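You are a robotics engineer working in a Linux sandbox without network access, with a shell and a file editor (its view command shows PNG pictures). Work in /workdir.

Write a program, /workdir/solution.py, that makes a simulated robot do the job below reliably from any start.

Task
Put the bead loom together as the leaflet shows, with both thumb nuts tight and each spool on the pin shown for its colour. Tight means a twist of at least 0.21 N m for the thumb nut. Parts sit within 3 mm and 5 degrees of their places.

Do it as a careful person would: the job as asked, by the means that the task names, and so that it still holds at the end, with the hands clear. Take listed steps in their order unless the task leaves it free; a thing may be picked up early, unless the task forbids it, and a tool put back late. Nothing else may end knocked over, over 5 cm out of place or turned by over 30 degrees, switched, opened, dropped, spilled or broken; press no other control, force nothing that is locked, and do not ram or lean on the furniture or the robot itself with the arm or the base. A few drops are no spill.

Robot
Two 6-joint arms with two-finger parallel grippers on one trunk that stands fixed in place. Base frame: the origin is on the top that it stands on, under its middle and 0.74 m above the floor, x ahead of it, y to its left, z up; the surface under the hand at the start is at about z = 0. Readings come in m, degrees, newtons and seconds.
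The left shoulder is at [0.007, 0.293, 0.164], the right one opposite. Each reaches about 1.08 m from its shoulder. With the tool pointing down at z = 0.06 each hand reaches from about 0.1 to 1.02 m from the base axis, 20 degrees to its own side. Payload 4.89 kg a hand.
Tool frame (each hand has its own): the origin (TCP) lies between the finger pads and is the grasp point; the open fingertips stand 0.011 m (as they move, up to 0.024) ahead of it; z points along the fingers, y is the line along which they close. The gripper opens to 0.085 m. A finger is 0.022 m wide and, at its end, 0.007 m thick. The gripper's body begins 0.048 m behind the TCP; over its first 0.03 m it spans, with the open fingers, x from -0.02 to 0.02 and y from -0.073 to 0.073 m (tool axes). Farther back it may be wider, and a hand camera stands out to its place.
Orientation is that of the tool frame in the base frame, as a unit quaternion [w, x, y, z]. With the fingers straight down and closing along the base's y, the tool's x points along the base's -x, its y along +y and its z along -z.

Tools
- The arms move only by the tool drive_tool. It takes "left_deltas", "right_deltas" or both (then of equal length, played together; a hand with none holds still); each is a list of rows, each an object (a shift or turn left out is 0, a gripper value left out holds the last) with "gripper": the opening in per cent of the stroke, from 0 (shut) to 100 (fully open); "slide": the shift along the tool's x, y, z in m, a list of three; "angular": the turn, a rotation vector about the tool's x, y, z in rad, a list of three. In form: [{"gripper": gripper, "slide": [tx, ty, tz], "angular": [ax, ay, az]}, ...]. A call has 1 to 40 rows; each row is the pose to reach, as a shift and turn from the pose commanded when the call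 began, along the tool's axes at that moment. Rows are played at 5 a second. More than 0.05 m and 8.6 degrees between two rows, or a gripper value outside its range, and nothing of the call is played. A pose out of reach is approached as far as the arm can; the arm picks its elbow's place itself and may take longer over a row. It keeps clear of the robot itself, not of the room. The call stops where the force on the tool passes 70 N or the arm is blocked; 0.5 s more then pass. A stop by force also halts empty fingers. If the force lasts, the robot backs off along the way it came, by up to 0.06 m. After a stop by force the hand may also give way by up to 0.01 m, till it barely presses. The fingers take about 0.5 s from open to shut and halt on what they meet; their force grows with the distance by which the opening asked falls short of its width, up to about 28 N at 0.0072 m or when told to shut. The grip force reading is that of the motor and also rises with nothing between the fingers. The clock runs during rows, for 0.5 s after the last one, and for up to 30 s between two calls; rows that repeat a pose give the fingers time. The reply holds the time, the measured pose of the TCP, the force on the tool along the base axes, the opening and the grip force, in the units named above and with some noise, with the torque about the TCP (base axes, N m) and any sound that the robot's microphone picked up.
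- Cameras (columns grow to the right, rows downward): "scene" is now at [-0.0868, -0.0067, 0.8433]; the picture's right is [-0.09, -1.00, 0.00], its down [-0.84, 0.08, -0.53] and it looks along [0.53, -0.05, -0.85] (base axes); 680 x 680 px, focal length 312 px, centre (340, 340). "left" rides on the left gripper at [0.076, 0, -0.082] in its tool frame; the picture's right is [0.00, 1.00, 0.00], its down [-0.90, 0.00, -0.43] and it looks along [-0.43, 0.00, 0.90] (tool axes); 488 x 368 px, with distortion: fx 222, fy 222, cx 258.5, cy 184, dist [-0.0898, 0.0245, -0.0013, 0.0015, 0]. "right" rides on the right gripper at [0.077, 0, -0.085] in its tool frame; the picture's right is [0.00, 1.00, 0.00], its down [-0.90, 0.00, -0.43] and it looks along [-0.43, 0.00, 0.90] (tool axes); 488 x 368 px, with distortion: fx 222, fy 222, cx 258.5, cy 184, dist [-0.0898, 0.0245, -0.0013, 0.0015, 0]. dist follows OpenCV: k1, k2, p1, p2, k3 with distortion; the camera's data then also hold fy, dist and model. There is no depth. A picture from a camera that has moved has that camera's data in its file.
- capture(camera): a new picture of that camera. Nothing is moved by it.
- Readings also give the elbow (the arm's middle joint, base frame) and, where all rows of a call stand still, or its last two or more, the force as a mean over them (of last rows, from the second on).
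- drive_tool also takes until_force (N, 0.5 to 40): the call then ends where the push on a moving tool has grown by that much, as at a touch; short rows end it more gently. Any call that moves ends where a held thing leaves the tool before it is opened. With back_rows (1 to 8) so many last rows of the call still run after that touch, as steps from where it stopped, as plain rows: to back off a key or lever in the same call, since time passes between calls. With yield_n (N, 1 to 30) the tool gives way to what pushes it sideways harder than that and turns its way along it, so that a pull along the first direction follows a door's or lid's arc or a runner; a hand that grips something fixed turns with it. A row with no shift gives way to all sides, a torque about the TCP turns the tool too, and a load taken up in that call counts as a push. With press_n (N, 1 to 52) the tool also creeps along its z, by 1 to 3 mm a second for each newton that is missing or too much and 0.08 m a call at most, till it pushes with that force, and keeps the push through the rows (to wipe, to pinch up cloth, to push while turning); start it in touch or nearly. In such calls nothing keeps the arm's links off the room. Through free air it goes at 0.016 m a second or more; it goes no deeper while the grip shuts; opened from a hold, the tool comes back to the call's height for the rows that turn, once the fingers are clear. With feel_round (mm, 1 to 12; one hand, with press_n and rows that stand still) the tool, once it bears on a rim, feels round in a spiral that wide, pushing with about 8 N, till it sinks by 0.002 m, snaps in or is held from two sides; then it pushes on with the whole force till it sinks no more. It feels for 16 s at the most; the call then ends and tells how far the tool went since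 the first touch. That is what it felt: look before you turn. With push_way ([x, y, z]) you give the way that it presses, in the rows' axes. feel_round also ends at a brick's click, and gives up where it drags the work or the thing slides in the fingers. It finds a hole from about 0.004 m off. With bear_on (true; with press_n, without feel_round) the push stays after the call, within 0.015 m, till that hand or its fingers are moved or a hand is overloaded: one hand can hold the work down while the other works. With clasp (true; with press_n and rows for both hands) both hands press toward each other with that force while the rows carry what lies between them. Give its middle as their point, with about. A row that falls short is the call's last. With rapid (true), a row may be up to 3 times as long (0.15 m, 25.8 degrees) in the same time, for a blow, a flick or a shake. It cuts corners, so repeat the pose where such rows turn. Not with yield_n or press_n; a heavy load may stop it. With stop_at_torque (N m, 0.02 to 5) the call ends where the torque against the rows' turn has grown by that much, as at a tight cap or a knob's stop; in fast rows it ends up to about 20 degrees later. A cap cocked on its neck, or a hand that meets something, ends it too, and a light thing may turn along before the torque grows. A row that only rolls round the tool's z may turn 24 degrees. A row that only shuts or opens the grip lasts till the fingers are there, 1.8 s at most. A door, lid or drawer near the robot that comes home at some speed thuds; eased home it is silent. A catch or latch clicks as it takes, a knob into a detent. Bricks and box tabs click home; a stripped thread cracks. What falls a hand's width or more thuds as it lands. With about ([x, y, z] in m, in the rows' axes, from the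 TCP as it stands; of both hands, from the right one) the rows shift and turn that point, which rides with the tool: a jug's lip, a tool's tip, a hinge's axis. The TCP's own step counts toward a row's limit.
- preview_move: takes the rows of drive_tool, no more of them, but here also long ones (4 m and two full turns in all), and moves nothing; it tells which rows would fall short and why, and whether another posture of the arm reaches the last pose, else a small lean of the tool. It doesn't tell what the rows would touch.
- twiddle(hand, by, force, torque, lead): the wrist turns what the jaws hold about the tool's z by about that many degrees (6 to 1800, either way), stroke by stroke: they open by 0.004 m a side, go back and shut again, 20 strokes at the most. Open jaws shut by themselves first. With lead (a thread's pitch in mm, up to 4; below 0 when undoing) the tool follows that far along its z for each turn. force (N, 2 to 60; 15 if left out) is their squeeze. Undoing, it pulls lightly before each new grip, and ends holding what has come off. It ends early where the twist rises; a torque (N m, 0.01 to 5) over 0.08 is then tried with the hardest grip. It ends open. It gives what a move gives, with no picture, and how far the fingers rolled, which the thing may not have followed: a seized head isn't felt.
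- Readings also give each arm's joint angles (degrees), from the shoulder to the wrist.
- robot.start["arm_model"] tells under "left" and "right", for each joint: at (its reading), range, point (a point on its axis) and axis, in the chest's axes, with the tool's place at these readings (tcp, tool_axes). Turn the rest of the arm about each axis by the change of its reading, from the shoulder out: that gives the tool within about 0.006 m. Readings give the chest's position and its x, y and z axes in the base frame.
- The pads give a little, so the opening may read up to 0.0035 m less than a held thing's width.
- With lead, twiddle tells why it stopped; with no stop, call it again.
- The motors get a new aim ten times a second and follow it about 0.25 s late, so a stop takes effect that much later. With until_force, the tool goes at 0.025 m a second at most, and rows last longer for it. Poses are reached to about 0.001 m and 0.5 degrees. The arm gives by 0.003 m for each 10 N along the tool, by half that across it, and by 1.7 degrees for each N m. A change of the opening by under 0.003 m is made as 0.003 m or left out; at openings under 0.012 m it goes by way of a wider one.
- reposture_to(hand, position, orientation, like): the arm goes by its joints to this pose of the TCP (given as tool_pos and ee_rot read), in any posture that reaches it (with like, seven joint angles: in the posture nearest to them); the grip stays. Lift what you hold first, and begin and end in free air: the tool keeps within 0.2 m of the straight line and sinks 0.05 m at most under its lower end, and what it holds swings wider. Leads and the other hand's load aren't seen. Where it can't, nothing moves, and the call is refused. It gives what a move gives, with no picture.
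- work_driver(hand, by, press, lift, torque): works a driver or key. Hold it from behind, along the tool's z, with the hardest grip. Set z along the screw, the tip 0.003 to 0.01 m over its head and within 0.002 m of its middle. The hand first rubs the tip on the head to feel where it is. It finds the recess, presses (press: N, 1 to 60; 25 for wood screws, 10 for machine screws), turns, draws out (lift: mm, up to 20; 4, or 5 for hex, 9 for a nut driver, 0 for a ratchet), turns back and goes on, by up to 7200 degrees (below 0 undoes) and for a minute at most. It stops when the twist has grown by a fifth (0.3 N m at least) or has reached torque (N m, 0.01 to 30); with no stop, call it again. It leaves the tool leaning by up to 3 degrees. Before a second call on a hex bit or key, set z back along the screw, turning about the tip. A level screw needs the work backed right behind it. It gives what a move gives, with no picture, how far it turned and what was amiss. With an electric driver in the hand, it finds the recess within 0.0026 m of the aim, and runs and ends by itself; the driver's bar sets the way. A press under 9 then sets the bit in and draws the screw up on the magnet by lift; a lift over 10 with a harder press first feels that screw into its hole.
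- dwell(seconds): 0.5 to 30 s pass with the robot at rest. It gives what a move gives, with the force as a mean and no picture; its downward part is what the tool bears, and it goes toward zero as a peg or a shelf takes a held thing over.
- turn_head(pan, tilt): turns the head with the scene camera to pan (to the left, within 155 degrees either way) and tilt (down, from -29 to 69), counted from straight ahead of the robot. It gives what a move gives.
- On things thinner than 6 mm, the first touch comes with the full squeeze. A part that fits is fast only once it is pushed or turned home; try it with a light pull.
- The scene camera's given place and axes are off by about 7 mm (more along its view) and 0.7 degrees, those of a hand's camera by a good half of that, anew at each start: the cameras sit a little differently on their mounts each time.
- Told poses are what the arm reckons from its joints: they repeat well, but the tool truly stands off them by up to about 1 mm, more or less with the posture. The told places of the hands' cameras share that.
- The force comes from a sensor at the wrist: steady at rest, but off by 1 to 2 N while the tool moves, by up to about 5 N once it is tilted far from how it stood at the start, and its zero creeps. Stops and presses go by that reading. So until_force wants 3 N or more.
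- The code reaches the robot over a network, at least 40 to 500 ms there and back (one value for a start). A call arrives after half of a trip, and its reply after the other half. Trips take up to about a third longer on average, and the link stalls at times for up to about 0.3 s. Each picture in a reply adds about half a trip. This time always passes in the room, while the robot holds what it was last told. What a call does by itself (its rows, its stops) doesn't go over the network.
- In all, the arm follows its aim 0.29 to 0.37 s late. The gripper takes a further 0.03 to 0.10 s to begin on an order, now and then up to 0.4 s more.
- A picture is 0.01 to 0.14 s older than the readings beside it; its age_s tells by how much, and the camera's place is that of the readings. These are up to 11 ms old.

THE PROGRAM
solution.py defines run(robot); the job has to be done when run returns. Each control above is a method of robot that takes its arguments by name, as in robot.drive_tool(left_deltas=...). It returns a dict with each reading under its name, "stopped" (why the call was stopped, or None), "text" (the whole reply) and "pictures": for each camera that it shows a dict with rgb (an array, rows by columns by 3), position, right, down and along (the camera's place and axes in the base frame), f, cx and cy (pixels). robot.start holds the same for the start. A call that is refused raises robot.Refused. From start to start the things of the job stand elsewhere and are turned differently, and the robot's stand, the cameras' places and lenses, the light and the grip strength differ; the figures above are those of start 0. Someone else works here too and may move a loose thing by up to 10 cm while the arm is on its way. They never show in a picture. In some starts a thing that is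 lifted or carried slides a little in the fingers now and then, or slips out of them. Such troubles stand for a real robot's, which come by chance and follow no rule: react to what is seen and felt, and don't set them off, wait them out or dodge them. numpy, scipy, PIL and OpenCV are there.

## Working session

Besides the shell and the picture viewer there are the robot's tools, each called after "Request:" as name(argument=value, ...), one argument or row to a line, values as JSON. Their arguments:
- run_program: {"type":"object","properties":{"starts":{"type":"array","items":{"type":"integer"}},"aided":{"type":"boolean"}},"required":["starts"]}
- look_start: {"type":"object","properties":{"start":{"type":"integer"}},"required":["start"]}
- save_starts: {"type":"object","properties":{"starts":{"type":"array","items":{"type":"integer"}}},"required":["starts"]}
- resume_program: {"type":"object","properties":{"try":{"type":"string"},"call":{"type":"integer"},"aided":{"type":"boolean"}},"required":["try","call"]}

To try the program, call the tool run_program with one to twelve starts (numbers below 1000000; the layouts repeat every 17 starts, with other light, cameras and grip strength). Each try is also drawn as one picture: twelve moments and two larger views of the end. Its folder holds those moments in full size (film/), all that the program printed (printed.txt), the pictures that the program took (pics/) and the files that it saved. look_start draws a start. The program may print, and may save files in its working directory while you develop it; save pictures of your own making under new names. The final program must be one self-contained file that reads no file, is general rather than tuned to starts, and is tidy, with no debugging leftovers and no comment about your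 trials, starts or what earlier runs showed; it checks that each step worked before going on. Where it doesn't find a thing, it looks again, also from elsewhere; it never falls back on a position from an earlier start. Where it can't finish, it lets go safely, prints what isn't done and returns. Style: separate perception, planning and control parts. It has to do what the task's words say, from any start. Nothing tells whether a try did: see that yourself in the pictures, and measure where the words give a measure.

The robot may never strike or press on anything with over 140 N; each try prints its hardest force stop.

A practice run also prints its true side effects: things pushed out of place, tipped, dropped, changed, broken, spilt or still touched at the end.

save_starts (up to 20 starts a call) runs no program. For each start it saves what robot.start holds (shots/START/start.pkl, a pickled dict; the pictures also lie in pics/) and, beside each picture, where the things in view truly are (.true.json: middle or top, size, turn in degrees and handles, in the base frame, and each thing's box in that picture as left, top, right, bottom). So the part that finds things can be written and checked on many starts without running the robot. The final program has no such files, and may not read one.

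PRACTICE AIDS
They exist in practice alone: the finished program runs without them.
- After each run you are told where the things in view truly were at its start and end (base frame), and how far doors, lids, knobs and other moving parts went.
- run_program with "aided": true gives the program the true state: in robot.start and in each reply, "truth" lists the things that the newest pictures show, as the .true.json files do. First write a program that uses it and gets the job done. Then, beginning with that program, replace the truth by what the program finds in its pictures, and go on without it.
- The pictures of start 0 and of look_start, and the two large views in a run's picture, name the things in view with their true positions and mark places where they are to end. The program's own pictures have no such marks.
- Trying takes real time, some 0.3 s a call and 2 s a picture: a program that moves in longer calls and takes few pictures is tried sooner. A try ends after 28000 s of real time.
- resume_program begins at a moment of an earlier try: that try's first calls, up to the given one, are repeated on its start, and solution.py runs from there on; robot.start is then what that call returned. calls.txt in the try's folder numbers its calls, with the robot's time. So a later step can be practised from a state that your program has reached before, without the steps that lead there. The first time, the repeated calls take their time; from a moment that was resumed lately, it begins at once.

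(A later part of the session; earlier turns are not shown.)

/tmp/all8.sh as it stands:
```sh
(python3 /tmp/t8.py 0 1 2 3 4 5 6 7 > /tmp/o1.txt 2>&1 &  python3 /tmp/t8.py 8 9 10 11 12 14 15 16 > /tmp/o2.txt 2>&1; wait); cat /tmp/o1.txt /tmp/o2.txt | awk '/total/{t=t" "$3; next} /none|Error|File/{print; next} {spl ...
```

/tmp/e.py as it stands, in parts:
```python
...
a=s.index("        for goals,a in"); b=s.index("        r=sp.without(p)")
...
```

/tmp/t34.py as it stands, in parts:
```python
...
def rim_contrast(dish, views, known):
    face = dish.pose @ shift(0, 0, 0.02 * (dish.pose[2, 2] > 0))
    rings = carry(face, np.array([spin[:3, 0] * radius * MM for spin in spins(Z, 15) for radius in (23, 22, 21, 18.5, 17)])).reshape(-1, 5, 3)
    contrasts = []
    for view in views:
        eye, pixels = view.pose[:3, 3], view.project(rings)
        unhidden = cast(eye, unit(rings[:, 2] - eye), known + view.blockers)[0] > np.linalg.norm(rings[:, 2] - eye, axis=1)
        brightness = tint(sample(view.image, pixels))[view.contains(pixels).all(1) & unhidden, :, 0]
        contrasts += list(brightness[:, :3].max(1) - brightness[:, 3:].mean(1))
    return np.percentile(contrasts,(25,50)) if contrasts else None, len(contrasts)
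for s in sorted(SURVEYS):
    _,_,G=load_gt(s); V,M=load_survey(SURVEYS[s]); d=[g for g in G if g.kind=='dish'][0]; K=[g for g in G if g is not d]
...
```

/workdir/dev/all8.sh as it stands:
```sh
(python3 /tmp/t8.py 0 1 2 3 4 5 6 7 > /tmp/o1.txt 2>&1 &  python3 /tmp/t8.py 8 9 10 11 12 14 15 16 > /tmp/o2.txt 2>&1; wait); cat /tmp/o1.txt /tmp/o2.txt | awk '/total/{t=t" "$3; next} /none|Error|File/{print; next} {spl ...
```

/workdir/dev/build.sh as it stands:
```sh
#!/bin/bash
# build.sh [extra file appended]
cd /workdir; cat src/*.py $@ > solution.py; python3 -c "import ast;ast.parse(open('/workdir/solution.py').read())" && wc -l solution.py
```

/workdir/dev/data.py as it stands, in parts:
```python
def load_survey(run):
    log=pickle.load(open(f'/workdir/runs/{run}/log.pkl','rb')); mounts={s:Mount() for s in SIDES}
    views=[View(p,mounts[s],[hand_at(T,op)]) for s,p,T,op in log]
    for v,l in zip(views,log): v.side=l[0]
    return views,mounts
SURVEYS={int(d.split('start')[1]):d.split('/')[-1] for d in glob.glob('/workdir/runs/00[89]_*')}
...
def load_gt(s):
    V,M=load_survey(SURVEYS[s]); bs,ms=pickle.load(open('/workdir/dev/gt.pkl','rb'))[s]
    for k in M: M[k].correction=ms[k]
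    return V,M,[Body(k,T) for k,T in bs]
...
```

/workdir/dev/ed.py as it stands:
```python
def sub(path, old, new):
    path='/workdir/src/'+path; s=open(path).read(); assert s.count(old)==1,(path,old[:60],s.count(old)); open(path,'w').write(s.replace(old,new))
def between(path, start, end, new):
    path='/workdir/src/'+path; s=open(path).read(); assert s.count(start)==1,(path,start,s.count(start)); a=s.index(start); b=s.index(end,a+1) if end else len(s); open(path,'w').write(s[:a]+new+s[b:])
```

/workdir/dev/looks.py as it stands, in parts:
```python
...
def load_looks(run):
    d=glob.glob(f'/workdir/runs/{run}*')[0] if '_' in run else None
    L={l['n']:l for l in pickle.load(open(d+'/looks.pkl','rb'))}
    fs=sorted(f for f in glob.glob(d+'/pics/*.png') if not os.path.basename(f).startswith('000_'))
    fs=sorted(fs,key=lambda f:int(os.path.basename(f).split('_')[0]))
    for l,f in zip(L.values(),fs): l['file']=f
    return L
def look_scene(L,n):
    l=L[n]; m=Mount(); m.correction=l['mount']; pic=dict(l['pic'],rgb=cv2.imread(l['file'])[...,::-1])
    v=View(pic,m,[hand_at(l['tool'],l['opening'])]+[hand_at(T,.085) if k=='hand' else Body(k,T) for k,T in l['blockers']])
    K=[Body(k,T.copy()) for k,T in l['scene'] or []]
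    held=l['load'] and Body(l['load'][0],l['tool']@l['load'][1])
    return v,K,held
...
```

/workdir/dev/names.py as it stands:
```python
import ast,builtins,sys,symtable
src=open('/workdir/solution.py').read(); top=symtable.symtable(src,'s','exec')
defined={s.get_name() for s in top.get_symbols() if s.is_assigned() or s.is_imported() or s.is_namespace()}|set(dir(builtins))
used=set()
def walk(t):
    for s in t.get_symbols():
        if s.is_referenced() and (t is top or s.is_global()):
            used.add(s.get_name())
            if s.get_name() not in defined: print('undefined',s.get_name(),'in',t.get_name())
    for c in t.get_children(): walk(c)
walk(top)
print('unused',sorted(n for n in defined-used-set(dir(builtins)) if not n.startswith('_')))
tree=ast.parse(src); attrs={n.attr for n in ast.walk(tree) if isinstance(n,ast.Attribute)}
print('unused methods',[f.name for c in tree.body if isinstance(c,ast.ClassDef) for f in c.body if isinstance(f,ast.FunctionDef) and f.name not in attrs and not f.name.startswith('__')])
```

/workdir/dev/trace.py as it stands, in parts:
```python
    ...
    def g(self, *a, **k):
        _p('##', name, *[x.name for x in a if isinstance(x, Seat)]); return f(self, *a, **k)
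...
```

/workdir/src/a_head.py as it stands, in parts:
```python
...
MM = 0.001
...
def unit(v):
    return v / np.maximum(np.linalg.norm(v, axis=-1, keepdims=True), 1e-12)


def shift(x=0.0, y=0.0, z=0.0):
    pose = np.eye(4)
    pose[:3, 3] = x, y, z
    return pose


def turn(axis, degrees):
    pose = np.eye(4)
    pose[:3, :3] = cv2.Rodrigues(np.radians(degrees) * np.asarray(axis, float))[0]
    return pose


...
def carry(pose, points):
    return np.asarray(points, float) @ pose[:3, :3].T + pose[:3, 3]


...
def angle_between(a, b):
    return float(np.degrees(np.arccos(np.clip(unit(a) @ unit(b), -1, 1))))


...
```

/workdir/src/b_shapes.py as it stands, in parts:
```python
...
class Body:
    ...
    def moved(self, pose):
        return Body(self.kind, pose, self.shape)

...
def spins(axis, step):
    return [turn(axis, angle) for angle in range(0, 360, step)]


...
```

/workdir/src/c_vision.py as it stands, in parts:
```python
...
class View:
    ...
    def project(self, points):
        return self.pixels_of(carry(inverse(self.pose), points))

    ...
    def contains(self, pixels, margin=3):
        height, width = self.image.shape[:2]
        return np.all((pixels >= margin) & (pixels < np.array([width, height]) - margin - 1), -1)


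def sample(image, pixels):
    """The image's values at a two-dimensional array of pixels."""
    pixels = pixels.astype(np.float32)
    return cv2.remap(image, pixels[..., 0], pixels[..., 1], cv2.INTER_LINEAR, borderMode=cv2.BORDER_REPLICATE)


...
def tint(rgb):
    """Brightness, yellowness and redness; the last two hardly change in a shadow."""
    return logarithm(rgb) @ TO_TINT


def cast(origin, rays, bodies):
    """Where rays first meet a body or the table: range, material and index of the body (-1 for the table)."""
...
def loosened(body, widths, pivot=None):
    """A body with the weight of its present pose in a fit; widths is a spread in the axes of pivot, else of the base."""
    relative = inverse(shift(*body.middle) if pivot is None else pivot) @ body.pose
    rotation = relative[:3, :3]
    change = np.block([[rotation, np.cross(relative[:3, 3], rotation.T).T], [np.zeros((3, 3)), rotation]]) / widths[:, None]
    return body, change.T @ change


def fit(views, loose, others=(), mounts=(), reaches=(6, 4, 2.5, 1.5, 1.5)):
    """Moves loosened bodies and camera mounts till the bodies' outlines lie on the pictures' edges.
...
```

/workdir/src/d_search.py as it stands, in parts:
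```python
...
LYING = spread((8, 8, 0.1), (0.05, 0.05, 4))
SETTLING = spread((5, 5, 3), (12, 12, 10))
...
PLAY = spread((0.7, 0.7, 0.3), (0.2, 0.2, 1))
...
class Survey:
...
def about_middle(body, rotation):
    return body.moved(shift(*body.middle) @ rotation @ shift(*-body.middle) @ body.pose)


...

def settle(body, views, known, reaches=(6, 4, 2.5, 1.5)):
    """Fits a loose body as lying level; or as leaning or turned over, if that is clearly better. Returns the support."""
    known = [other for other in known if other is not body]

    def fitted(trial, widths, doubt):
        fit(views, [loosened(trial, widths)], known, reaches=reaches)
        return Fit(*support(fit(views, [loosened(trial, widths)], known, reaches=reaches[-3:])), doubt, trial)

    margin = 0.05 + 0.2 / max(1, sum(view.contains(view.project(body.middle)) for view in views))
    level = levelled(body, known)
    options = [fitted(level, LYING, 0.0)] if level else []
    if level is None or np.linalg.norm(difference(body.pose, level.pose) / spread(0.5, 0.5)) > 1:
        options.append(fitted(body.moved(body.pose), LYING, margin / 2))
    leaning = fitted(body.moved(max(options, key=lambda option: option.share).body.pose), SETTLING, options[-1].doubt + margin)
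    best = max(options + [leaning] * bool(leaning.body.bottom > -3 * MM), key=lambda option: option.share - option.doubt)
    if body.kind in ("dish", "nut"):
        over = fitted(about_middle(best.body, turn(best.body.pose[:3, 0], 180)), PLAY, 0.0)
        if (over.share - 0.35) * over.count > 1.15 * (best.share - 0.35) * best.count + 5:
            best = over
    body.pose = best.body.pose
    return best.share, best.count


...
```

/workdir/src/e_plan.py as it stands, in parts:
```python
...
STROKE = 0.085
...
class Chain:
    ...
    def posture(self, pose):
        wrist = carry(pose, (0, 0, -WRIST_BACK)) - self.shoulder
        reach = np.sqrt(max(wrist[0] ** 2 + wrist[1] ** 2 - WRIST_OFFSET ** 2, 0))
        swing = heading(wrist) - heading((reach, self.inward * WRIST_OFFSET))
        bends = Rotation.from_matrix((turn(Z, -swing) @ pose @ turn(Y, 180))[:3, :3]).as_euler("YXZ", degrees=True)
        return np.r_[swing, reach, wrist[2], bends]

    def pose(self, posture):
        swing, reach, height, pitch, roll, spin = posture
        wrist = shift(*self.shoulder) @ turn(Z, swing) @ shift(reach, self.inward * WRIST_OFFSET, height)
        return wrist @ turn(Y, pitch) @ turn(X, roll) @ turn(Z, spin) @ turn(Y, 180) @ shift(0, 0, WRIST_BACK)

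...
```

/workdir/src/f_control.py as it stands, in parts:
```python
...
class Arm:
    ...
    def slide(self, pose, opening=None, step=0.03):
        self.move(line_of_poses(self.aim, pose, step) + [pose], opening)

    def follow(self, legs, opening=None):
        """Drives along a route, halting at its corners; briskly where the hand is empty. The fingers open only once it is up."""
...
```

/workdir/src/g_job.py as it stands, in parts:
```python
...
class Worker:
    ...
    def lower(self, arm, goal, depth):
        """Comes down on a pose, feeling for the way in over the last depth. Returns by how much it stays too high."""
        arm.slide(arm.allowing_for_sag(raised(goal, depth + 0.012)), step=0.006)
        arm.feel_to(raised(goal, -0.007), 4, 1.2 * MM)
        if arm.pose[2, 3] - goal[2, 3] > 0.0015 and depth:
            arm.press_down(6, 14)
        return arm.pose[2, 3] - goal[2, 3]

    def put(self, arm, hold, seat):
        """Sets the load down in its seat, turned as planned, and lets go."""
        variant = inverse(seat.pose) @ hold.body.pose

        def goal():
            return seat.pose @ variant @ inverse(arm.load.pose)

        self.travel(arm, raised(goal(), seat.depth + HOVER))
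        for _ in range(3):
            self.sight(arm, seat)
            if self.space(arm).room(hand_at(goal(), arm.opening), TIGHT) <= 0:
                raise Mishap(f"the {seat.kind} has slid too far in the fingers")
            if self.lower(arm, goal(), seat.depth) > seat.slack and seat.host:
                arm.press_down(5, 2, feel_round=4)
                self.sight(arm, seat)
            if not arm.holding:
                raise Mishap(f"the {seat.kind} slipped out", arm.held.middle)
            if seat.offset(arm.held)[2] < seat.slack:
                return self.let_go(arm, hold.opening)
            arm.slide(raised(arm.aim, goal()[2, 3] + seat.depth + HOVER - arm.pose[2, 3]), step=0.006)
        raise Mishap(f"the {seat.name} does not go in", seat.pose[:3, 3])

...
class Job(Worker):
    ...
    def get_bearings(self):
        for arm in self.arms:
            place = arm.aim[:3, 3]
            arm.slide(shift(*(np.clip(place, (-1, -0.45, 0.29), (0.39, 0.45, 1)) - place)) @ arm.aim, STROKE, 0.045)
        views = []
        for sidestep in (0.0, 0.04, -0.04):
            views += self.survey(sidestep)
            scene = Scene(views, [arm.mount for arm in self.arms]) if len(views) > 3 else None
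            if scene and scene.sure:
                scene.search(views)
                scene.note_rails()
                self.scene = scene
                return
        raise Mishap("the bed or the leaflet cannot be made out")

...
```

```bash
cd /workdir; python3 - <<'E'
s=open('/tmp/t34.py').read()
s=s.replace("for radius in (23, 22, 21, 18.5, 17)])).reshape(-1, 5, 3)","for radius in range(16, 30)])).reshape(-1, 14, 3)").replace("rings[:, 2]","rings[:, 5]")
s=s.replace("list(brightness[:, :3].max(1) - brightness[:, 3:].mean(1))","list(np.max(brightness[:, 4:-4] - np.maximum(brightness[:, :-8], brightness[:, 8:]), 1))")
open('/tmp/t34.py','w').write(s)
E
python3 /tmp/t34.py; sed -n '/^class Seat/,$p' src/b_shapes.py; grep -n -i -e stud -e "^THREAD" -e "^def nut_shape" -A0 src/b_shapes.py; sed -n '/^def nut_shape/,/^$/p' src/b_shapes.py; grep -h -e "lower nut" runs/01[0-6]*/trace.txt | awk '{$1="";$2="";print}' | tr '\n' ' ' | sed 's/lower nut at//g; s/  */ /g'
```

```text
0 (array([0.1252, 0.1658]), 91) ['0.16', '0.17', '0.07', '0.22']
1 (array([0.0798, 0.1427]), 82) ['0.11', '0.16', '-0.02', '0.24']
2 (array([0.0036, 0.0712]), 96) ['0.15', '0.03', '0.13', '0.00']
3 (array([-0.0114,  0.0356]), 96) ['0.13', '0.06', '0.00', '-0.03']
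4 (array([0.0266, 0.1238]), 105) ['0.19', '0.15', '0.12', '-0.03']
5 (array([-0.0103,  0.033 ]), 89) ['0.16', '0.00', '0.05', '-0.01']
6 (array([0.0172, 0.1462]), 87) ['0.12', '0.12', '-0.00', '0.24']
7 (array([0.0067, 0.1219]), 71) ['0.17', '0.01', '0.14', '-0.01']
8 (array([0.0847, 0.1574]), 80) ['0.21', '0.17', '0.08']
9 (array([0.0426, 0.1132]), 107) ['0.01', '0.15', '0.13', '0.10', '0.03']
10 (array([-0.0355,  0.0133]), 85) ['-0.01', '-0.02', '-0.03', '0.13']
11 (array([0.0028, 0.1303]), 87) ['0.15', '0.09', '0.18', '-0.02']
12 (array([0.0278, 0.1137]), 73) ['0.05', '0.11', '0.00', '0.25']
14 (array([0.1226, 0.1706]), 62) ['0.16', '0.11', '0.25']
15 (array([0.0111, 0.1294]), 72) ['0.17', '0.09', '0.02']
16 (array([0.0723, 0.1044]), 96) ['0.15', '0.12', '0.06', '0.10']
['-0.00', '0.01', '-0.00', '-0.00', '0.01', '-0.00', '0.00', '-0.00', '-0.00', '0.01', '0.00', '0.00', '0.02', '0.01', '0.01', '0.01', '0.02', '-0.00', '-0.00', '-0.00', '0.00', '0.03']
class Seat:
    """The place of one part, on the part in another seat or on the table.

    Depth is how far the part goes in when it is set down, and thread how far it is screwed down after that.
    A part that comes to rest no more than the slack short of its depth has found the way in.
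    """

    def __init__(self, name, kind, host, place, depth=0, thread=0):
        self.name, self.kind, self.host, self.place = name, kind, host, place
        self.depth, self.thread = depth * MM, thread * MM
        self.slack = np.clip(self.depth / 2, 0.002, 0.008) if host else 0.012
        self.part, self.tight, self.tries = None, False, 0

    @property
    def done(self):
        return self.part is not None and (self.tight or not self.thread)

    @property
    def pose(self):
        """Where the part is when it has been set down, or once it is tight."""
        pose = self.host.part.pose @ self.place if self.host else self.place
        return raised(pose, 0 if self.tight else self.thread)

    def offset(self, part):
        return part.middle - part.moved(self.pose).middle

    def holds(self, part):
        off = self.offset(part)
        return np.hypot(*off[:2]) < 0.006 and abs(off[2]) < 0.003 + self.thread and misalignment(part, self.pose) < 4.5


def leaflet_steps(bed, spool_order):
    """The seats, grouped by the leaflet's steps."""
    def at(x, y, z, yaw=0):
        return flat_pose(x * MM, y * MM, z * MM, yaw)

    base = Seat("bed", "bed", None, bed.pose)
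    base.part = bed
    frames = [Seat(f"{name} end frame", "frame", base, at(end * FRAME_X, 0, BED_TOP, 90 - 90 * end), STUD_TOP - BED_TOP)
              for end, name in ((-1, "left"), (1, "right"))]
    ends = list(zip(SIDES, frames))
    nuts = [Seat(f"{name} thumb nut", "nut", frame, at(STUD_X - FRAME_X, 0, PLATE_TOP), 3, THREAD) for name, frame in ends]
    rollers = [Seat(f"{name} roller", "roller", frame, at(ROLLER_SLOT_X, 0, ROLLER_SLOT_FLOOR + 4), CHEEK_TOP - ROLLER_SLOT_FLOOR)
               for name, frame in ends]
    combs = [Seat(f"{name} comb", "comb", frame, at(COMB_SLOT_X, 0, COMB_SLOT_FLOOR), CHEEK_TOP - COMB_SLOT_FLOOR)
             for name, frame in ends]
    spools = [Seat(f"{colour} spool", colour, base, at(end * PIN_X, PIN_Y, BED_TOP + 18), PIN_TOP - BED_TOP)
              for colour, end in zip(spool_order, (-1, 1))]
    return [frames, nuts, rollers, combs, spools, [Seat("bead dish", "dish", base, at(0, RING_Y, BED_TOP), RING_TOP - BED_TOP)]]
118:STUD_X, STUD_TOP, THREAD, DOWEL_X, DOWEL_TOP, FRAME_X = 85, 37, 6, 140, 28, 115
--
126:        shape.cylinder((end * STUD_X, 0), 3, BED_TOP, STUD_TOP - 1.5, "steel", edges=False)
--
151:def nut_shape():
--
348:    frames = [Seat(f"{name} end frame", "frame", base, at(end * FRAME_X, 0, BED_TOP, 90 - 90 * end), STUD_TOP - BED_TOP)
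--
351:    nuts = [Seat(f"{name} thumb nut", "nut", frame, at(STUD_X - FRAME_X, 0, PLATE_TOP), 3, THREAD) for name, frame in ends]
def nut_shape():
    shape = Shape(2).cylinder((0, 0), 13.6, 6, 16, "black").cylinder((0, 0), 9.8, 0.05, 6, "black")
    return shape.cylinder((0, 0), 3.1, 16, 16.05, "pit").cylinder((0, 0), 3.1, 0, 0.05, "pit")

 lower nut False off [ 1.96 -0.4 ] at [ 1.96 -0.54 2. ] lower nut True off [-0.92 -1.78] at [-0.84 -1.63 -0.26] lower nut True off [1.92 0.55] at [1.9 0.92 0.62] lower nut True off [-1.81 -0.86] at [-2.03 -0.57 -0.15] lower nut True off [ 0.73 -1.86] at [ 0.61 -2.2 -0.48] lower nut True off [-0.41 1.96] at [-0.53 1.92 -0.56] lower nut True off [1.8 0.87] at [ 2.56 0.67 -0.54] lower nut True off [1.92 0.55] at [ 2.07 0.65 -0.42] lower nut True off [-1.17 -1.62] at [-1.32 -1.59 -0.17] [-0.01 -0.03 -1.01] [ 0.15 -0.45 0.02] [ 0.08 -0.01 2.69] [-0.09 -0.03 -0.55] [-0.08 -0.02 -0.65] [-0.14 -0.08 -0.37] [ 0.23 -0.11 -0.29] [-0.34 0.36 -0.16] [ 0.64 -1.34 2.07] [ 0.35 -0.05 -1.53] [0.49 0.04 0.36] [ 0.42 -0.22 -0.24] [ 0.04 -0.12 -0.9 ] [ 0.13 -0.38 -0.65] [0.28 0.28 1.03] [ 0.45 0.08 -0.07] [-0.27 -0.2 0.84] [ 0.03 -0.15 0.07] [ 0.07 -0.23 -0.56] 
```

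```bash
cd /workdir; python3 - <<'E'
s=open('/tmp/t34.py').read()
s=s[:s.index("for s in sorted(SURVEYS)")]+'''
ims=[]
for s in (2,3,5,10,12):
    _,_,G=load_gt(s); V,M=load_survey(SURVEYS[s]); d=[g for g in G if g.kind=='dish'][0]; K=[g for g in G if g is not d]
    fit(V,[loosened(d,LYING)],K)
    for v in V:
        r=rim_contrast(d,[v],K)
        if r[1]>10:
            p=v.project(d.middle).round().astype(int); h=30; im=cv2.getRectSubPix(np.clip(v.image,0,255).astype(np.uint8),(60,60),(float(p[0]),float(p[1]))); im=cv2.resize(im,None,fx=3,fy=3,interpolation=cv2.INTER_CUBIC)
            cv2.putText(im,'%d %.2f d%.2f'%(s,r[0][1],np.linalg.norm(v.pose[:3,3]-d.middle)),(3,14),0,.5,(255,0,0)); ims.append(im)
cv2.imwrite('/tmp/a.png',np.vstack([np.hstack(ims[i:i+5]) for i in range(0,len(ims)-4,5)])[...,::-1])
'''
open('/tmp/t35.py','w').write(s)
E
python3 /tmp/t35.py
```

```text
(no output)
```

View /tmp/a.png

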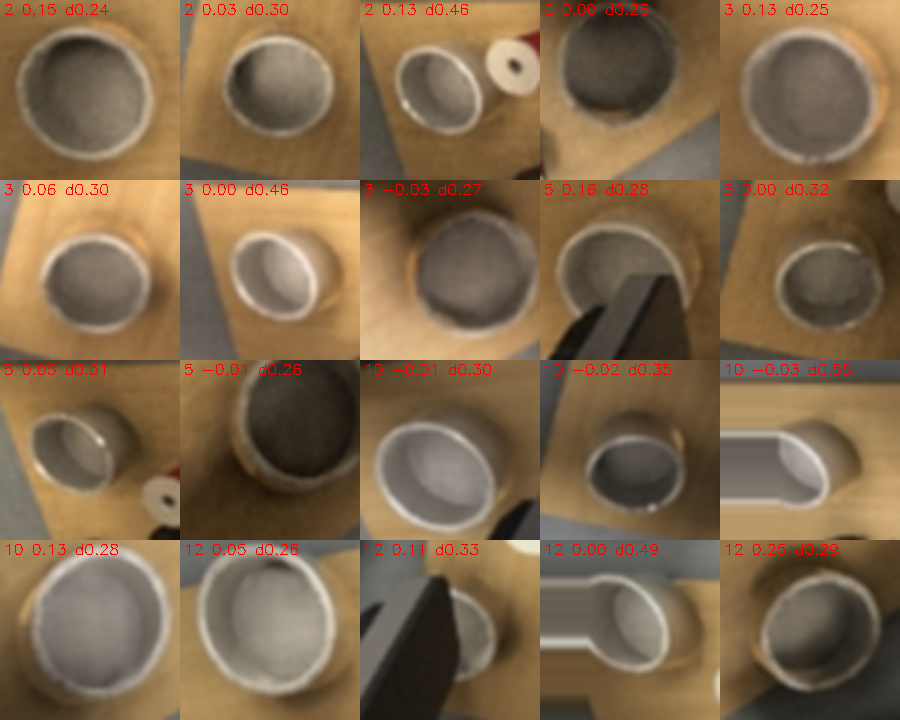

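```bash
cd /workdir; cat > /tmp/e2.py <<'E'
exec(open('/workdir/dev/ed.py').read())
sub('d_search.py','''def settle(body, views, known, reaches=(6, 4, 2.5, 1.5)):
''','''def rim_contrasts(dish, views, known):
    """For each view that shows the upper face of a dish, how much brighter it is at the rim than farther in."""
    face = dish.pose @ shift(0, 0, 0.02 * (dish.pose[2, 2] > 0))
    spokes = carry(face, np.array([[spin[:3, 0] * radius * MM for radius in (23, 22, 21, 18.5, 17)] for spin in spins(Z, 15)]))
    contrasts = []
    for view in views:
        eye, pixels = view.pose[:3, 3], view.project(spokes)
        unhidden = cast(eye, unit(spokes[:, 1] - eye), known + view.blockers)[0] > np.linalg.norm(spokes[:, 1] - eye, axis=1)
        brightness = tint(sample(view.image, pixels))[view.contains(pixels).all(1) & unhidden, :, 0]
        if len(brightness) > 10:
            contrasts.append(np.median(brightness[:, :3].max(1) - brightness[:, 3:].mean(1)))
    return contrasts


def settle(body, views, known, reaches=(6, 4, 2.5, 1.5)):
''')
between('d_search.py','''    if body.kind in ("dish", "nut"):
''','''    body.pose = best.body.pose
''','''    over = about_middle(best.body, turn(best.body.pose[:3, 0], 180))
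    if body.kind == "nut":
        twin = fitted(over, PLAY, 0.0)
        best = twin if (twin.share - 0.35) * twin.count > 1.15 * (best.share - 0.35) * best.count + 5 else best
    if body.kind == "dish" and abs(over.pose[2, 2]) > 0.7:
        contrasts = rim_contrasts(over, views, known)
        if max(contrasts, default=0) > 0.07 if over.pose[2, 2] > 0 else len(contrasts) > 1 and max(contrasts) < 0.035:
            best = fitted(over, PLAY, 0.0)
''')
sub('g_job.py','''            if self.lower(arm, goal(), seat.depth) > seat.slack and seat.host:
''','''            if self.lower(arm, goal(), seat.depth) > (0 if seat.thread else seat.slack) and seat.host:
''')
sub('g_job.py','''            place = arm.aim[:3, 3]
            arm.slide(shift(*(np.clip(place, (-1, -0.45, 0.29), (0.39, 0.45, 1)) - place)) @ arm.aim, STROKE, 0.045)
''','''            place = arm.aim[:3, 3]
            ready = shift(*(np.clip(place, (0.36, -0.45, 0.29), (0.39, 0.45, 1)) - place)) @ arm.aim
            postures = np.linspace(arm.chain.posture(arm.aim), arm.chain.posture(ready), 12)
            with contextlib.suppress(Mishap):
                arm.follow([[arm.chain.pose(posture) for posture in postures]], STROKE)
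''')
E
python3 /tmp/e2.py; cat > /tmp/t36.py <<'E'
exec(open('/workdir/dev/looks.py').read())
for run in sys.argv[1:]:
    L=load_looks(run); out=[]
    for n in L:
        if L[n]['scene'] is None: continue
        for t in L[n]['truth'] or []:
            if t['name']=='bead dish' and (t['tilt']<3 or t['tilt']>177) and n>300:
                v,K,h=look_scene(L,n); d=[b for b in K if b.kind=='dish' and np.linalg.norm(b.middle-t['centre'])<.004]
                if d and np.linalg.norm(v.pose[:3,3]-d[0].middle)<.32:
                    r=rim_contrasts(d[0],[v],[b for b in K if b is not d[0]])
                    if r: out.append('%s%.2f'%('!'*(t['tilt']>90),r[0]))
    print(run,' '.join(out))
E
python3 /tmp/t36.py 013_start17 013_start19 013_start20 013_start21 013_start24 013_start32 014_start21 014_start24 015_start36 015_start37 016_start40 016_start42 016_start46 2>&1 | tail -14
```

```text
013_start17 
013_start19 
013_start20 
013_start21 
013_start24 
013_start32 
014_start21 0.22 0.21 0.22 0.24 0.22 0.20 0.21 0.23
014_start24 0.20 0.23 0.37 0.65 0.19 0.24 0.35 0.65 0.15 0.23 0.27 0.07 0.04 0.08 0.06 0.09 0.10 0.29 0.18 0.14 0.40 0.17 0.16 0.15 0.14
015_start36 0.19 0.03 0.22 0.26 0.35 0.27 0.35 0.28 0.16 0.27 !0.01 !0.00 !-0.00 !-0.00 !0.00 !-0.01 !0.00 !-0.00 !-0.00 !0.00 !-0.00 !0.00 !0.01 !0.02 !0.00 !-0.01 !-0.00 !-0.00 !-0.00 !0.03
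015_start37 0.22 0.06 0.23 0.33 0.30 0.25 0.20 0.15 0.01 0.13 0.14
016_start40 0.17 -0.00 0.18 0.17 0.22 0.27 0.24 0.08 0.10 0.11 0.24
016_start42 0.23 0.02 0.28 0.18 -0.05 0.19 0.42 0.22 0.13 0.24 0.21 0.21 0.10 0.06
016_start46 0.22 0.31 0.21 0.24 0.25 0.12 0.27 0.20 0.17 0.22 0.17 0.17
```

```bash
cd /workdir; cat > /tmp/t36.py <<'E'
exec(open('/workdir/dev/looks.py').read())
import re
for run in sys.argv[1:]:
    L=load_looks(run); out=[]
    for line in open(f'/workdir/runs/{run}/trace.txt'):
        m=re.match(r'\s*(\d+)\s+\d+\s+settle(\d) dish',line)
        if m:
            n,k=int(m[1]),int(m[2]); ns=[x for x in L if x<=n][-k:]; V=[look_scene(L,x)[0] for x in ns]; K=look_scene(L,ns[-1])[1]
            d=[b for b in K if b.kind=='dish']; T=[t['tilt'] for x in ns for t in L[x]['truth'] or [] if t['name']=='bead dish']
            if d:
                d=d[0]; s=settle(d,V,K); out.append('%d:%s %s est%d true%s'%(n,'%.2f'%s[0],np.round(rim_contrasts(d,V,[b for b in K if b is not d]),2),angle_between(d.pose[:3,2],Z),T[:1]))
    print(run,*out,sep='\n   ')
E
python3 /tmp/t36.py 014_start21 014_start24 015_start36 015_start37 016_start40 016_start42 016_start46 2>&1 | tail -44
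```

```text
   409:0.95 [0.24] est0 true[0]
   429:0.96 [0.27 0.23] est0 true[0]
   438:0.86 [0.25 0.24 0.25] est0 true[0]
014_start24
   413:0.96 [0.23 0.4  0.63] est0 true[0]
   429:0.96 [0.24 0.36 0.64] est0 true[0]
   535:0.67 [0.26] est0 true[0]
   538:0.74 [0.25] est0 true[0]
   541:0.67 [0.25] est0 true[0]
   544:0.72 [0.26] est0 true[0]
   547:0.80 [0.23] est0 true[0]
   550:0.73 [0.27] est0 true[0]
   553:0.86 [0.33] est0 true[0]
   585:0.90 [0.18 0.13] est0 true[0]
   600:0.95 [0.39 0.17] est0 true[0]
   609:0.88 [0.2  0.14 0.16] est0 true[0]
015_start36
   599:0.94 [0.14 0.18] est0 true[0]
   621:0.86 [0.12 0.1 ] est16 true[13]
   642:0.43 [-0.01  0.02] est89 true[90]
   660:0.75 [0.01 0.01] est179 true[180]
   675:0.74 [-0. -0.] est179 true[180]
   690:0.88 [-0.  0.] est179 true[180]
   709:0.78 [0.01 0.03] est179 true[180]
   718:0.91 [ 0.01 -0.   -0.  ] est179 true[180]
   727:0.96 [-0.   -0.    0.02] est179 true[180]
015_start37
   476:0.91 [0.31 0.26] est0 true[0]
   498:0.95 [0.27 0.18] est5 true[5]
   515:0.95 [0.24 0.15] est0 true[0]
   524:0.85 [0.01 0.13 0.13] est0 true[0]
016_start40
   427:0.95 [0.22 0.27] est0 true[0]
   447:0.83 [0.26 0.21] est0 true[0]
   456:0.88 [0.11 0.1  0.24] est0 true[0]
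016_start42
   447:0.98 [0.23 0.19] est0 true[0]
   464:0.94 [0.24 0.19] est0 true[0]
   473:0.86 [0.22 0.09 0.07] est0 true[0]
016_start46
   411:0.90 [0.18 0.28] est0 true[0]
   428:0.88 [0.14 0.3 ] est0 true[0]
   445:0.91 [0.22 0.26] est0 true[0]
   454:0.91 [0.23 0.19 0.23] est0 true[0]
```

```bash
cd /workdir; sed -n '/^def fit/,/^def support/p' src/c_vision.py; sed -n '/^RESTS/,/^SYMM/p' src/b_shapes.py; grep -n "SPOOL_RESTS =" -B14 src/b_shapes.py | head -30; cat dev/t30.py
```

```text
def fit(views, loose, others=(), mounts=(), reaches=(6, 4, 2.5, 1.5, 1.5)):
    """Moves loosened bodies and camera mounts till the bodies' outlines lie on the pictures' edges.

    Returns the outlines of the last round.
    """
    unknowns = [(body, "pose", body.pose, weight) for body, weight in loose]
    unknowns += [(mount, "correction", np.eye(4), np.diag(spread((4, 4, 8), 0.6) ** -2)) for mount in mounts]
    slot = {id(u[0]): np.arange(6 * i, 6 * i + 6) for i, u in enumerate(unknowns)}
    stiffness = block_diag(*(u[3] for u in unknowns))
    scene = [body for body, _ in loose] + [b for b in others if id(b) not in slot]
    outlines = []
    for number, reach in enumerate(reaches):
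        if number % 2 == 0:
            outlines = [o for o in (Outline(v, b, scene) for v in views for b, _ in loose) if len(o.points)]
        for outline in outlines:
            outline.search(reach)
        for _ in range(4):
            normal = stiffness.copy()
            gradient = stiffness @ np.concatenate([difference(prior, getattr(thing, name)) for thing, name, prior, _ in unknowns])
            for outline in outlines:
                misses, (slopes, by_camera) = outline.misses(), outline.slopes()
                weights = outline.quality / (1 + (misses / (0.4 * reach)) ** 2) ** 2
                columns = slot[id(outline.body)]
                if id(outline.view.mount) in slot:
                    slopes, columns = np.c_[slopes, by_camera], np.r_[columns, slot[id(outline.view.mount)]]
                normal[np.ix_(columns, columns)] += slopes.T @ (weights[:, None] * slopes)
                gradient[columns] += slopes.T @ (weights * misses)
            step = -np.linalg.solve(normal, gradient)
            for thing, name, _, _ in unknowns:
                setattr(thing, name, nudged(getattr(thing, name), step[slot[id(thing)]]))
    return outlines


def support(outlines):
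RESTS = {"frame": [rest(Z, 360, 0)] + [rest(up, 360, 0.1) for up in (-X, Y, -Y, -Z, (1, 0, -0.8))],
         "nut": [rest(Z, 0, 0), rest(-Z, 0, 0.05)] + [rest((1, 0, up), 360, 0.1) for up in (1.5, 0.63, 0, -0.5)],
         "roller": [rest(Z, 360, 0)], "comb": [rest(Z, 180, 0), rest(X, 360, 0.1)],
         "red": SPOOL_RESTS, "blue": SPOOL_RESTS, "dish": [rest(Z, 0, 0), rest(-Z, 0, 0.1), rest(X, 360, 0.1)]}
SPOOL_SYMMETRIES = [spin @ flip for spin in spins(Z, 15) for flip in spins(X, 180)]
SYMMETRIES = {"frame": spins(Z, 360), "comb": spins(Z, 180), "nut": spins(Z, 15), "dish": spins(Z, 15),
273-def hand_at(pose, opening):
274-    return Body("hand", pose, hand_shape(round(opening / MM)))
275-
276-
277-def spins(axis, step):
278-    return [turn(axis, angle) for angle in range(0, 360, step)]
279-
280-
281-def rest(up, yaw_span, doubt):
282-    """A way to lie: the turn that brings a direction of the part upward, the yaws that differ, and how unusual it is."""
283-    return Rest(turn(unit(np.cross(up, Z) + 1e-9 * X), angle_between(np.array(up, float), Z)), yaw_span, doubt)
284-
285-
286-Rest = namedtuple("Rest", "turn yaw_span doubt")
287:SPOOL_RESTS = [rest(Z, 0, 0), rest(X, 180, 0.05)]
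# offline: plan recovery from random dropped poses.  t30.py seed n [kinds]
exec(open('/workdir/dev/lib.py').read()); exec(open('/workdir/dev/data.py').read())
ch={1:Chain(np.array([.06,.42,.164])),-1:Chain(np.array([.06,-.42,.164]))}
rng=np.random.default_rng(int(sys.argv[1])); kinds=sys.argv[3].split(',') if len(sys.argv)>3 else list(RESTS)
WAYS={'frame':[0,0,1,2,3,4],'nut':[0,1,3,4],'roller':[0],'comb':[1],'red':[0,1],'blue':[0,1],'dish':[0,1]}
def setup(s):
    V,M,G=load_gt(s); bed=[g for g in G if g.kind=='bed'][0]
    for g in G:
        if g.kind in('bed','board','leaflet'): g.pose=flat_pose(*g.pose[:2,3],0,heading(g.pose[:3,0]))
        elif g.kind=='dish': g.pose=flat_pose(*g.pose[:2,3],.009)
    R=[Body('rails',g.pose) for g in G if g.kind=='comb']
    bs=sorted([g.pose[1,3] for g in G if g.kind=='board']); LIM=np.array([(-.15,min(bs[0]-.3,-.58),-1),(.58,max(bs[1]+.28,.58),.66)])
    return G,R,bed,LIM
def space(sg,G,LIM):
    park=hand_pose((.36,-.38*sg,.28)); return Space(ch[sg],G+[hand_at(park,.085)],ch[-sg].links(park),LIM)
def why(sp,start,goal,op,load=None):
    def gaps(pose):
        bs=[hand_at(pose,op)]+([load.moved(pose@load.pose)] if load else [])
        who=min(sp.things,key=lambda t:min(b.gap(t,.05) for b in bs)).kind
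        return '%.0f%s/%.0f'%(1000*min(sp.room(b,.05) for b in bs),who[:2],1000*sp.elbow_room(pose,bs,.05))
    a,b=sp.chain.posture(start),sp.chain.posture(goal); print('  post',a.round(2),b.round(2))
    for fl in (0,.14,.2,.28):
        ps=[sp.chain.pose(a+s*(b-a)) for s in np.linspace(0,1,7)]
        for p,s in zip(ps,np.linspace(0,1,7)): p[2,3]=max(fl,start[2,3]+s*(goal[2,3]-start[2,3]))
        print('  ',fl,[gaps(p) for p in ps])
def fetch(p,seat,G,R,LIM):
    log=[]
    for n in range(5):
        sg=1 if p.middle[1]>0 else -1
        so=stopovers(p,G); tr=None
        for goals,a in itertools.product([[seat]]+so[:1],(sg,-sg)):
            sp=space(a,G+R,LIM); tr=plan_transfer(sp,p,goals,[])
            if tr: break
        if not tr:
            for a in (sg,-sg):
                t=time.time(); sps=[space(a,G+R,LIM),space(-a,G+R,LIM)]; h=plan_handover(sps,p,so[0],[])
                if h: break
            if not h:
                sp=space(sg,G+R,LIM).without(p); bl=[k.kind for k in sp.things if k.kind not in('hand','leaflet') and p.gap(k,.06)<.06 and any(sp.without(k).best_hold(p,GRASPS[p.kind][n],LIFT,20) for n in itertools.islice(leaning_order(p),30))]
                return False,log+['NONE unless '+','.join(bl)]
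            f,g=h; ld=[Body(p.kind,inverse(x.grasp.tool)) for x in h]; O=[x for x in G+R if x is not p]
            def sp2(a,T): return Space(ch[a],O+[hand_at(T,.085)],ch[-a].links(T),LIM)
            rs=[sps[0].without(p).route(raised(f.take.tool,LIFT),f.put.tool,(f.grasp.width,)*2,ld[0]),
                sp2(-a,f.put.tool).route(hand_pose((.36,-.38*a,.28)),withdrawn(g.take.tool,PARTING),(.085,g.take.opening)),
                sp2(a,g.take.tool).route(withdrawn(f.put.tool,PARTING),hand_pose((.36,.38*a,.28)),(f.put.opening,)*2),
                sps[1].without(p).route(g.take.tool,raised(g.put.tool,HOVER),(g.grasp.width,)*2,ld[1])]
            log.append('HAND%s c%.0f w%.0f/%.0f %.0f/%.0f air %s %s %s %.0fs'%('L' if a>0 else 'R',f.cost,f.grasp.width*1000,g.grasp.width*1000,angle_between(f.take.tool[:3,2],-Z),angle_between(g.put.tool[:3,2],-Z),ch[a].posture(f.put.tool)[3:].round(),ch[-a].posture(g.take.tool)[3:].round(),''.join('x' if r is None else '.' for r in rs),time.time()-t))
            p.pose=g.seat.pose; continue
        r=sp.without(p).route(raised(tr.take.tool,LIFT),raised(tr.put.tool,tr.seat.depth+HOVER),(tr.grasp.width,)*2,Body(p.kind,inverse(tr.grasp.tool)))
        r2=sp.route(hand_pose((.36,.38*a,.28)),withdrawn(tr.take.tool,STANDOFF),(.085,tr.take.opening))
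        if r is None and os.environ.get('WHY'): why(sp.without(p),raised(tr.take.tool,LIFT),raised(tr.put.tool,tr.seat.depth+HOVER),tr.grasp.width,Body(p.kind,inverse(tr.grasp.tool)))
        if r2 is None and os.environ.get('WHY'): why(sp,hand_pose((.36,.38*a,.28)),withdrawn(tr.take.tool,STANDOFF),.085)
        log.append('%s c%.0f w%.0f %.0f/%.0f%s%s%s'%('L' if a>0 else 'R',tr.cost,tr.grasp.width*1000,angle_between(tr.take.tool[:3,2],-Z),angle_between(tr.put.tool[:3,2],-Z),'' if tr.seat is seat else '>(%.0f,%.0f)t%.0f'%(*tr.seat.pose[:2,3]*1000,angle_between(tr.seat.pose[:3,2],Z)),' NOROUTE' if r is None else '',' NOAPPROACH' if r2 is None else ''))
        p.pose=tr.seat.pose
        if tr.seat is seat: return True,log
    return False,log
if __name__=='__main__':
  for it in range(int(sys.argv[2])):
    s=rng.choice([k for k in SURVEYS]); G,R,bed,LIM=setup(s); kind=rng.choice(kinds); steps=leaflet_steps(bed,('red','blue')); done=False
    order=[x for st in steps for x in (st if rng.random()<.5 else st[::-1])]; skip=rng.integers(2) if KIT.count(kind)==2 else 0; used=[]
    for seat in order:
        side=np.sign(seat.pose[1,3]-bed.pose[1,3]); p=max([g for g in G if g.kind==seat.kind and g not in used],key=lambda g:side*g.middle[1]); used.append(p)
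        if seat.kind==kind:
            if not skip: break
            skip-=1
        seat.part=p; seat.tight=True; p.pose=seat.pose
    others=[g for g in G if g is not p]; ground=relief(others); w=rng.choice(WAYS[kind]); a,b=p.middle,seat.pose[:3,3]
    for _ in range(300):
        place=a+(b-a)*rng.uniform(0,1)+rng.normal(0,.025,3); q=resting(kind,turn(Z,rng.uniform(0,360))@RESTS[kind][w].turn,place,float(ground[cell_of(place)]))
        sk=carry(q.pose,q.shape.skin); low=sk[sk[:,2]<q.bottom+.001]
        if q.bottom<.029 and np.mean(np.abs(ground[cell_of(low)]-q.bottom)<.001)>.7 and min(q.moved(raised(q.pose,.001)).gap(o,.01) for o in others+R)>0: break
    else: continue
    p.pose=q.pose; t=time.time(); ok,log=fetch(p,seat,G,R,LIM)
    print('ok  ' if ok else 'FAIL',s,kind,'w%d'%w,np.round(q.middle*1000).astype(int),'y%.0f'%heading(q.pose[:3,1]),' | '.join(log),'%.0fs'%(time.time()-t),flush=True)
```

```bash
cd /workdir; cat > /tmp/e3.py <<'E'
exec(open('/workdir/dev/ed.py').read())
sub('d_search.py','''    def fitted(trial, widths, doubt):
        fit(views, [loosened(trial, widths)], known, reaches=reaches)
''','''    def fitted(trial, widths, doubt, wider=()):
        fit(views, [loosened(trial, widths)], known, reaches=wider + reaches)
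''')
sub('d_search.py','''    leaning = fitted(body.moved(max(options, key=lambda option: option.share).body.pose), SETTLING, options[-1].doubt + margin)
    best = max(options + [leaning] * bool(leaning.body.bottom > -3 * MM), key=lambda option: option.share - option.doubt)
''','''    flat = max(options, key=lambda option: option.share)
    for wider in [(), (14, 11, 9, 7)][:1 + (flat.share < 0.6 and body.kind == "frame")]:
        options.append(fitted(body.moved(flat.body.pose), SETTLING, flat.doubt + margin, wider))
    best = max(options, key=lambda option: option.share - option.doubt - (option.body.bottom < -3 * MM))
''')
E
python3 /tmp/e3.py; (python3 dev/t32.py $(cut -d' ' -f1-9 /tmp/cases) > /tmp/c1.txt 2>&1 & python3 dev/t32.py $(cut -d' ' -f10- /tmp/cases) > /tmp/c2.txt 2>&1; wait); cat /tmp/c1.txt /tmp/c2.txt
```

```text
015_start36:61:frame 0.77/779 [ 0.6  1.1 -1.8] tilt 17 true 17 3s
015_start36:61:nut None [([0.293, -0.225, 0.019], 17)]
015_start36:174:nut 0.99/237 [ 0.6  2.1 -0.1] tilt 0 true 0 2s
015_start36:241:roller 0.71/395 [0.1 0.9 0.7] tilt 0 true 81 4s
015_start36:323:comb 0.84/459 [0.7 1.7 0.1] tilt 0 true 0 1s
015_start36:345:comb 0.79/510 [ 0.   1.3 -1.5] tilt 63 true 70 3s
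015_start36:385:comb None [([0.288, -0.133, 0.003], 90)]
015_start37:61:frame 0.83/723 [-0.2 -0.6 -1.9] tilt 80 true 80 15s
015_start37:131:nut 0.88/232 [ 1.8 -3.   1. ] tilt 23 true 46 1s
015_start37:235:roller 0.67/416 [ 0.4 -0.7  0.5] tilt 0 true 11 5s
015_start37:302:comb 0.70/521 [-0.4 -0.7 -0. ] tilt 90 true 90 2s
015_start37:324:comb 0.82/528 [-0.6 -0.3  0.1] tilt 90 true 90 3s
015_start37:417:red 0.98/301 [-0.6 -0.2 -0.1] tilt 0 true 0 1s
015_start36:669:comb None [([0.288, -0.133, 0.003], 90)]
015_start36:615:comb None [([0.288, -0.133, 0.003], 90)]
015_start36:669:dish None [([0.384, -0.1, 0.01], 180)]
014_start32:199:nut 0.71/171 [-1.2 -0.9 -0.2] tilt 90 true 90 6s
014_start24:341:comb 0.58/585 [-0.2 -0.9  0.3] tilt 90 true 90 2s
```

```bash
cd /workdir; dev/build.sh; python3 dev/names.py; dev/build.sh dev/trace.py; (bash dev/all8.sh > /tmp/all8.out 2>&1 &)
```

```text
2092 solution.py
unused ['run']
unused methods []
2213 solution.py
```

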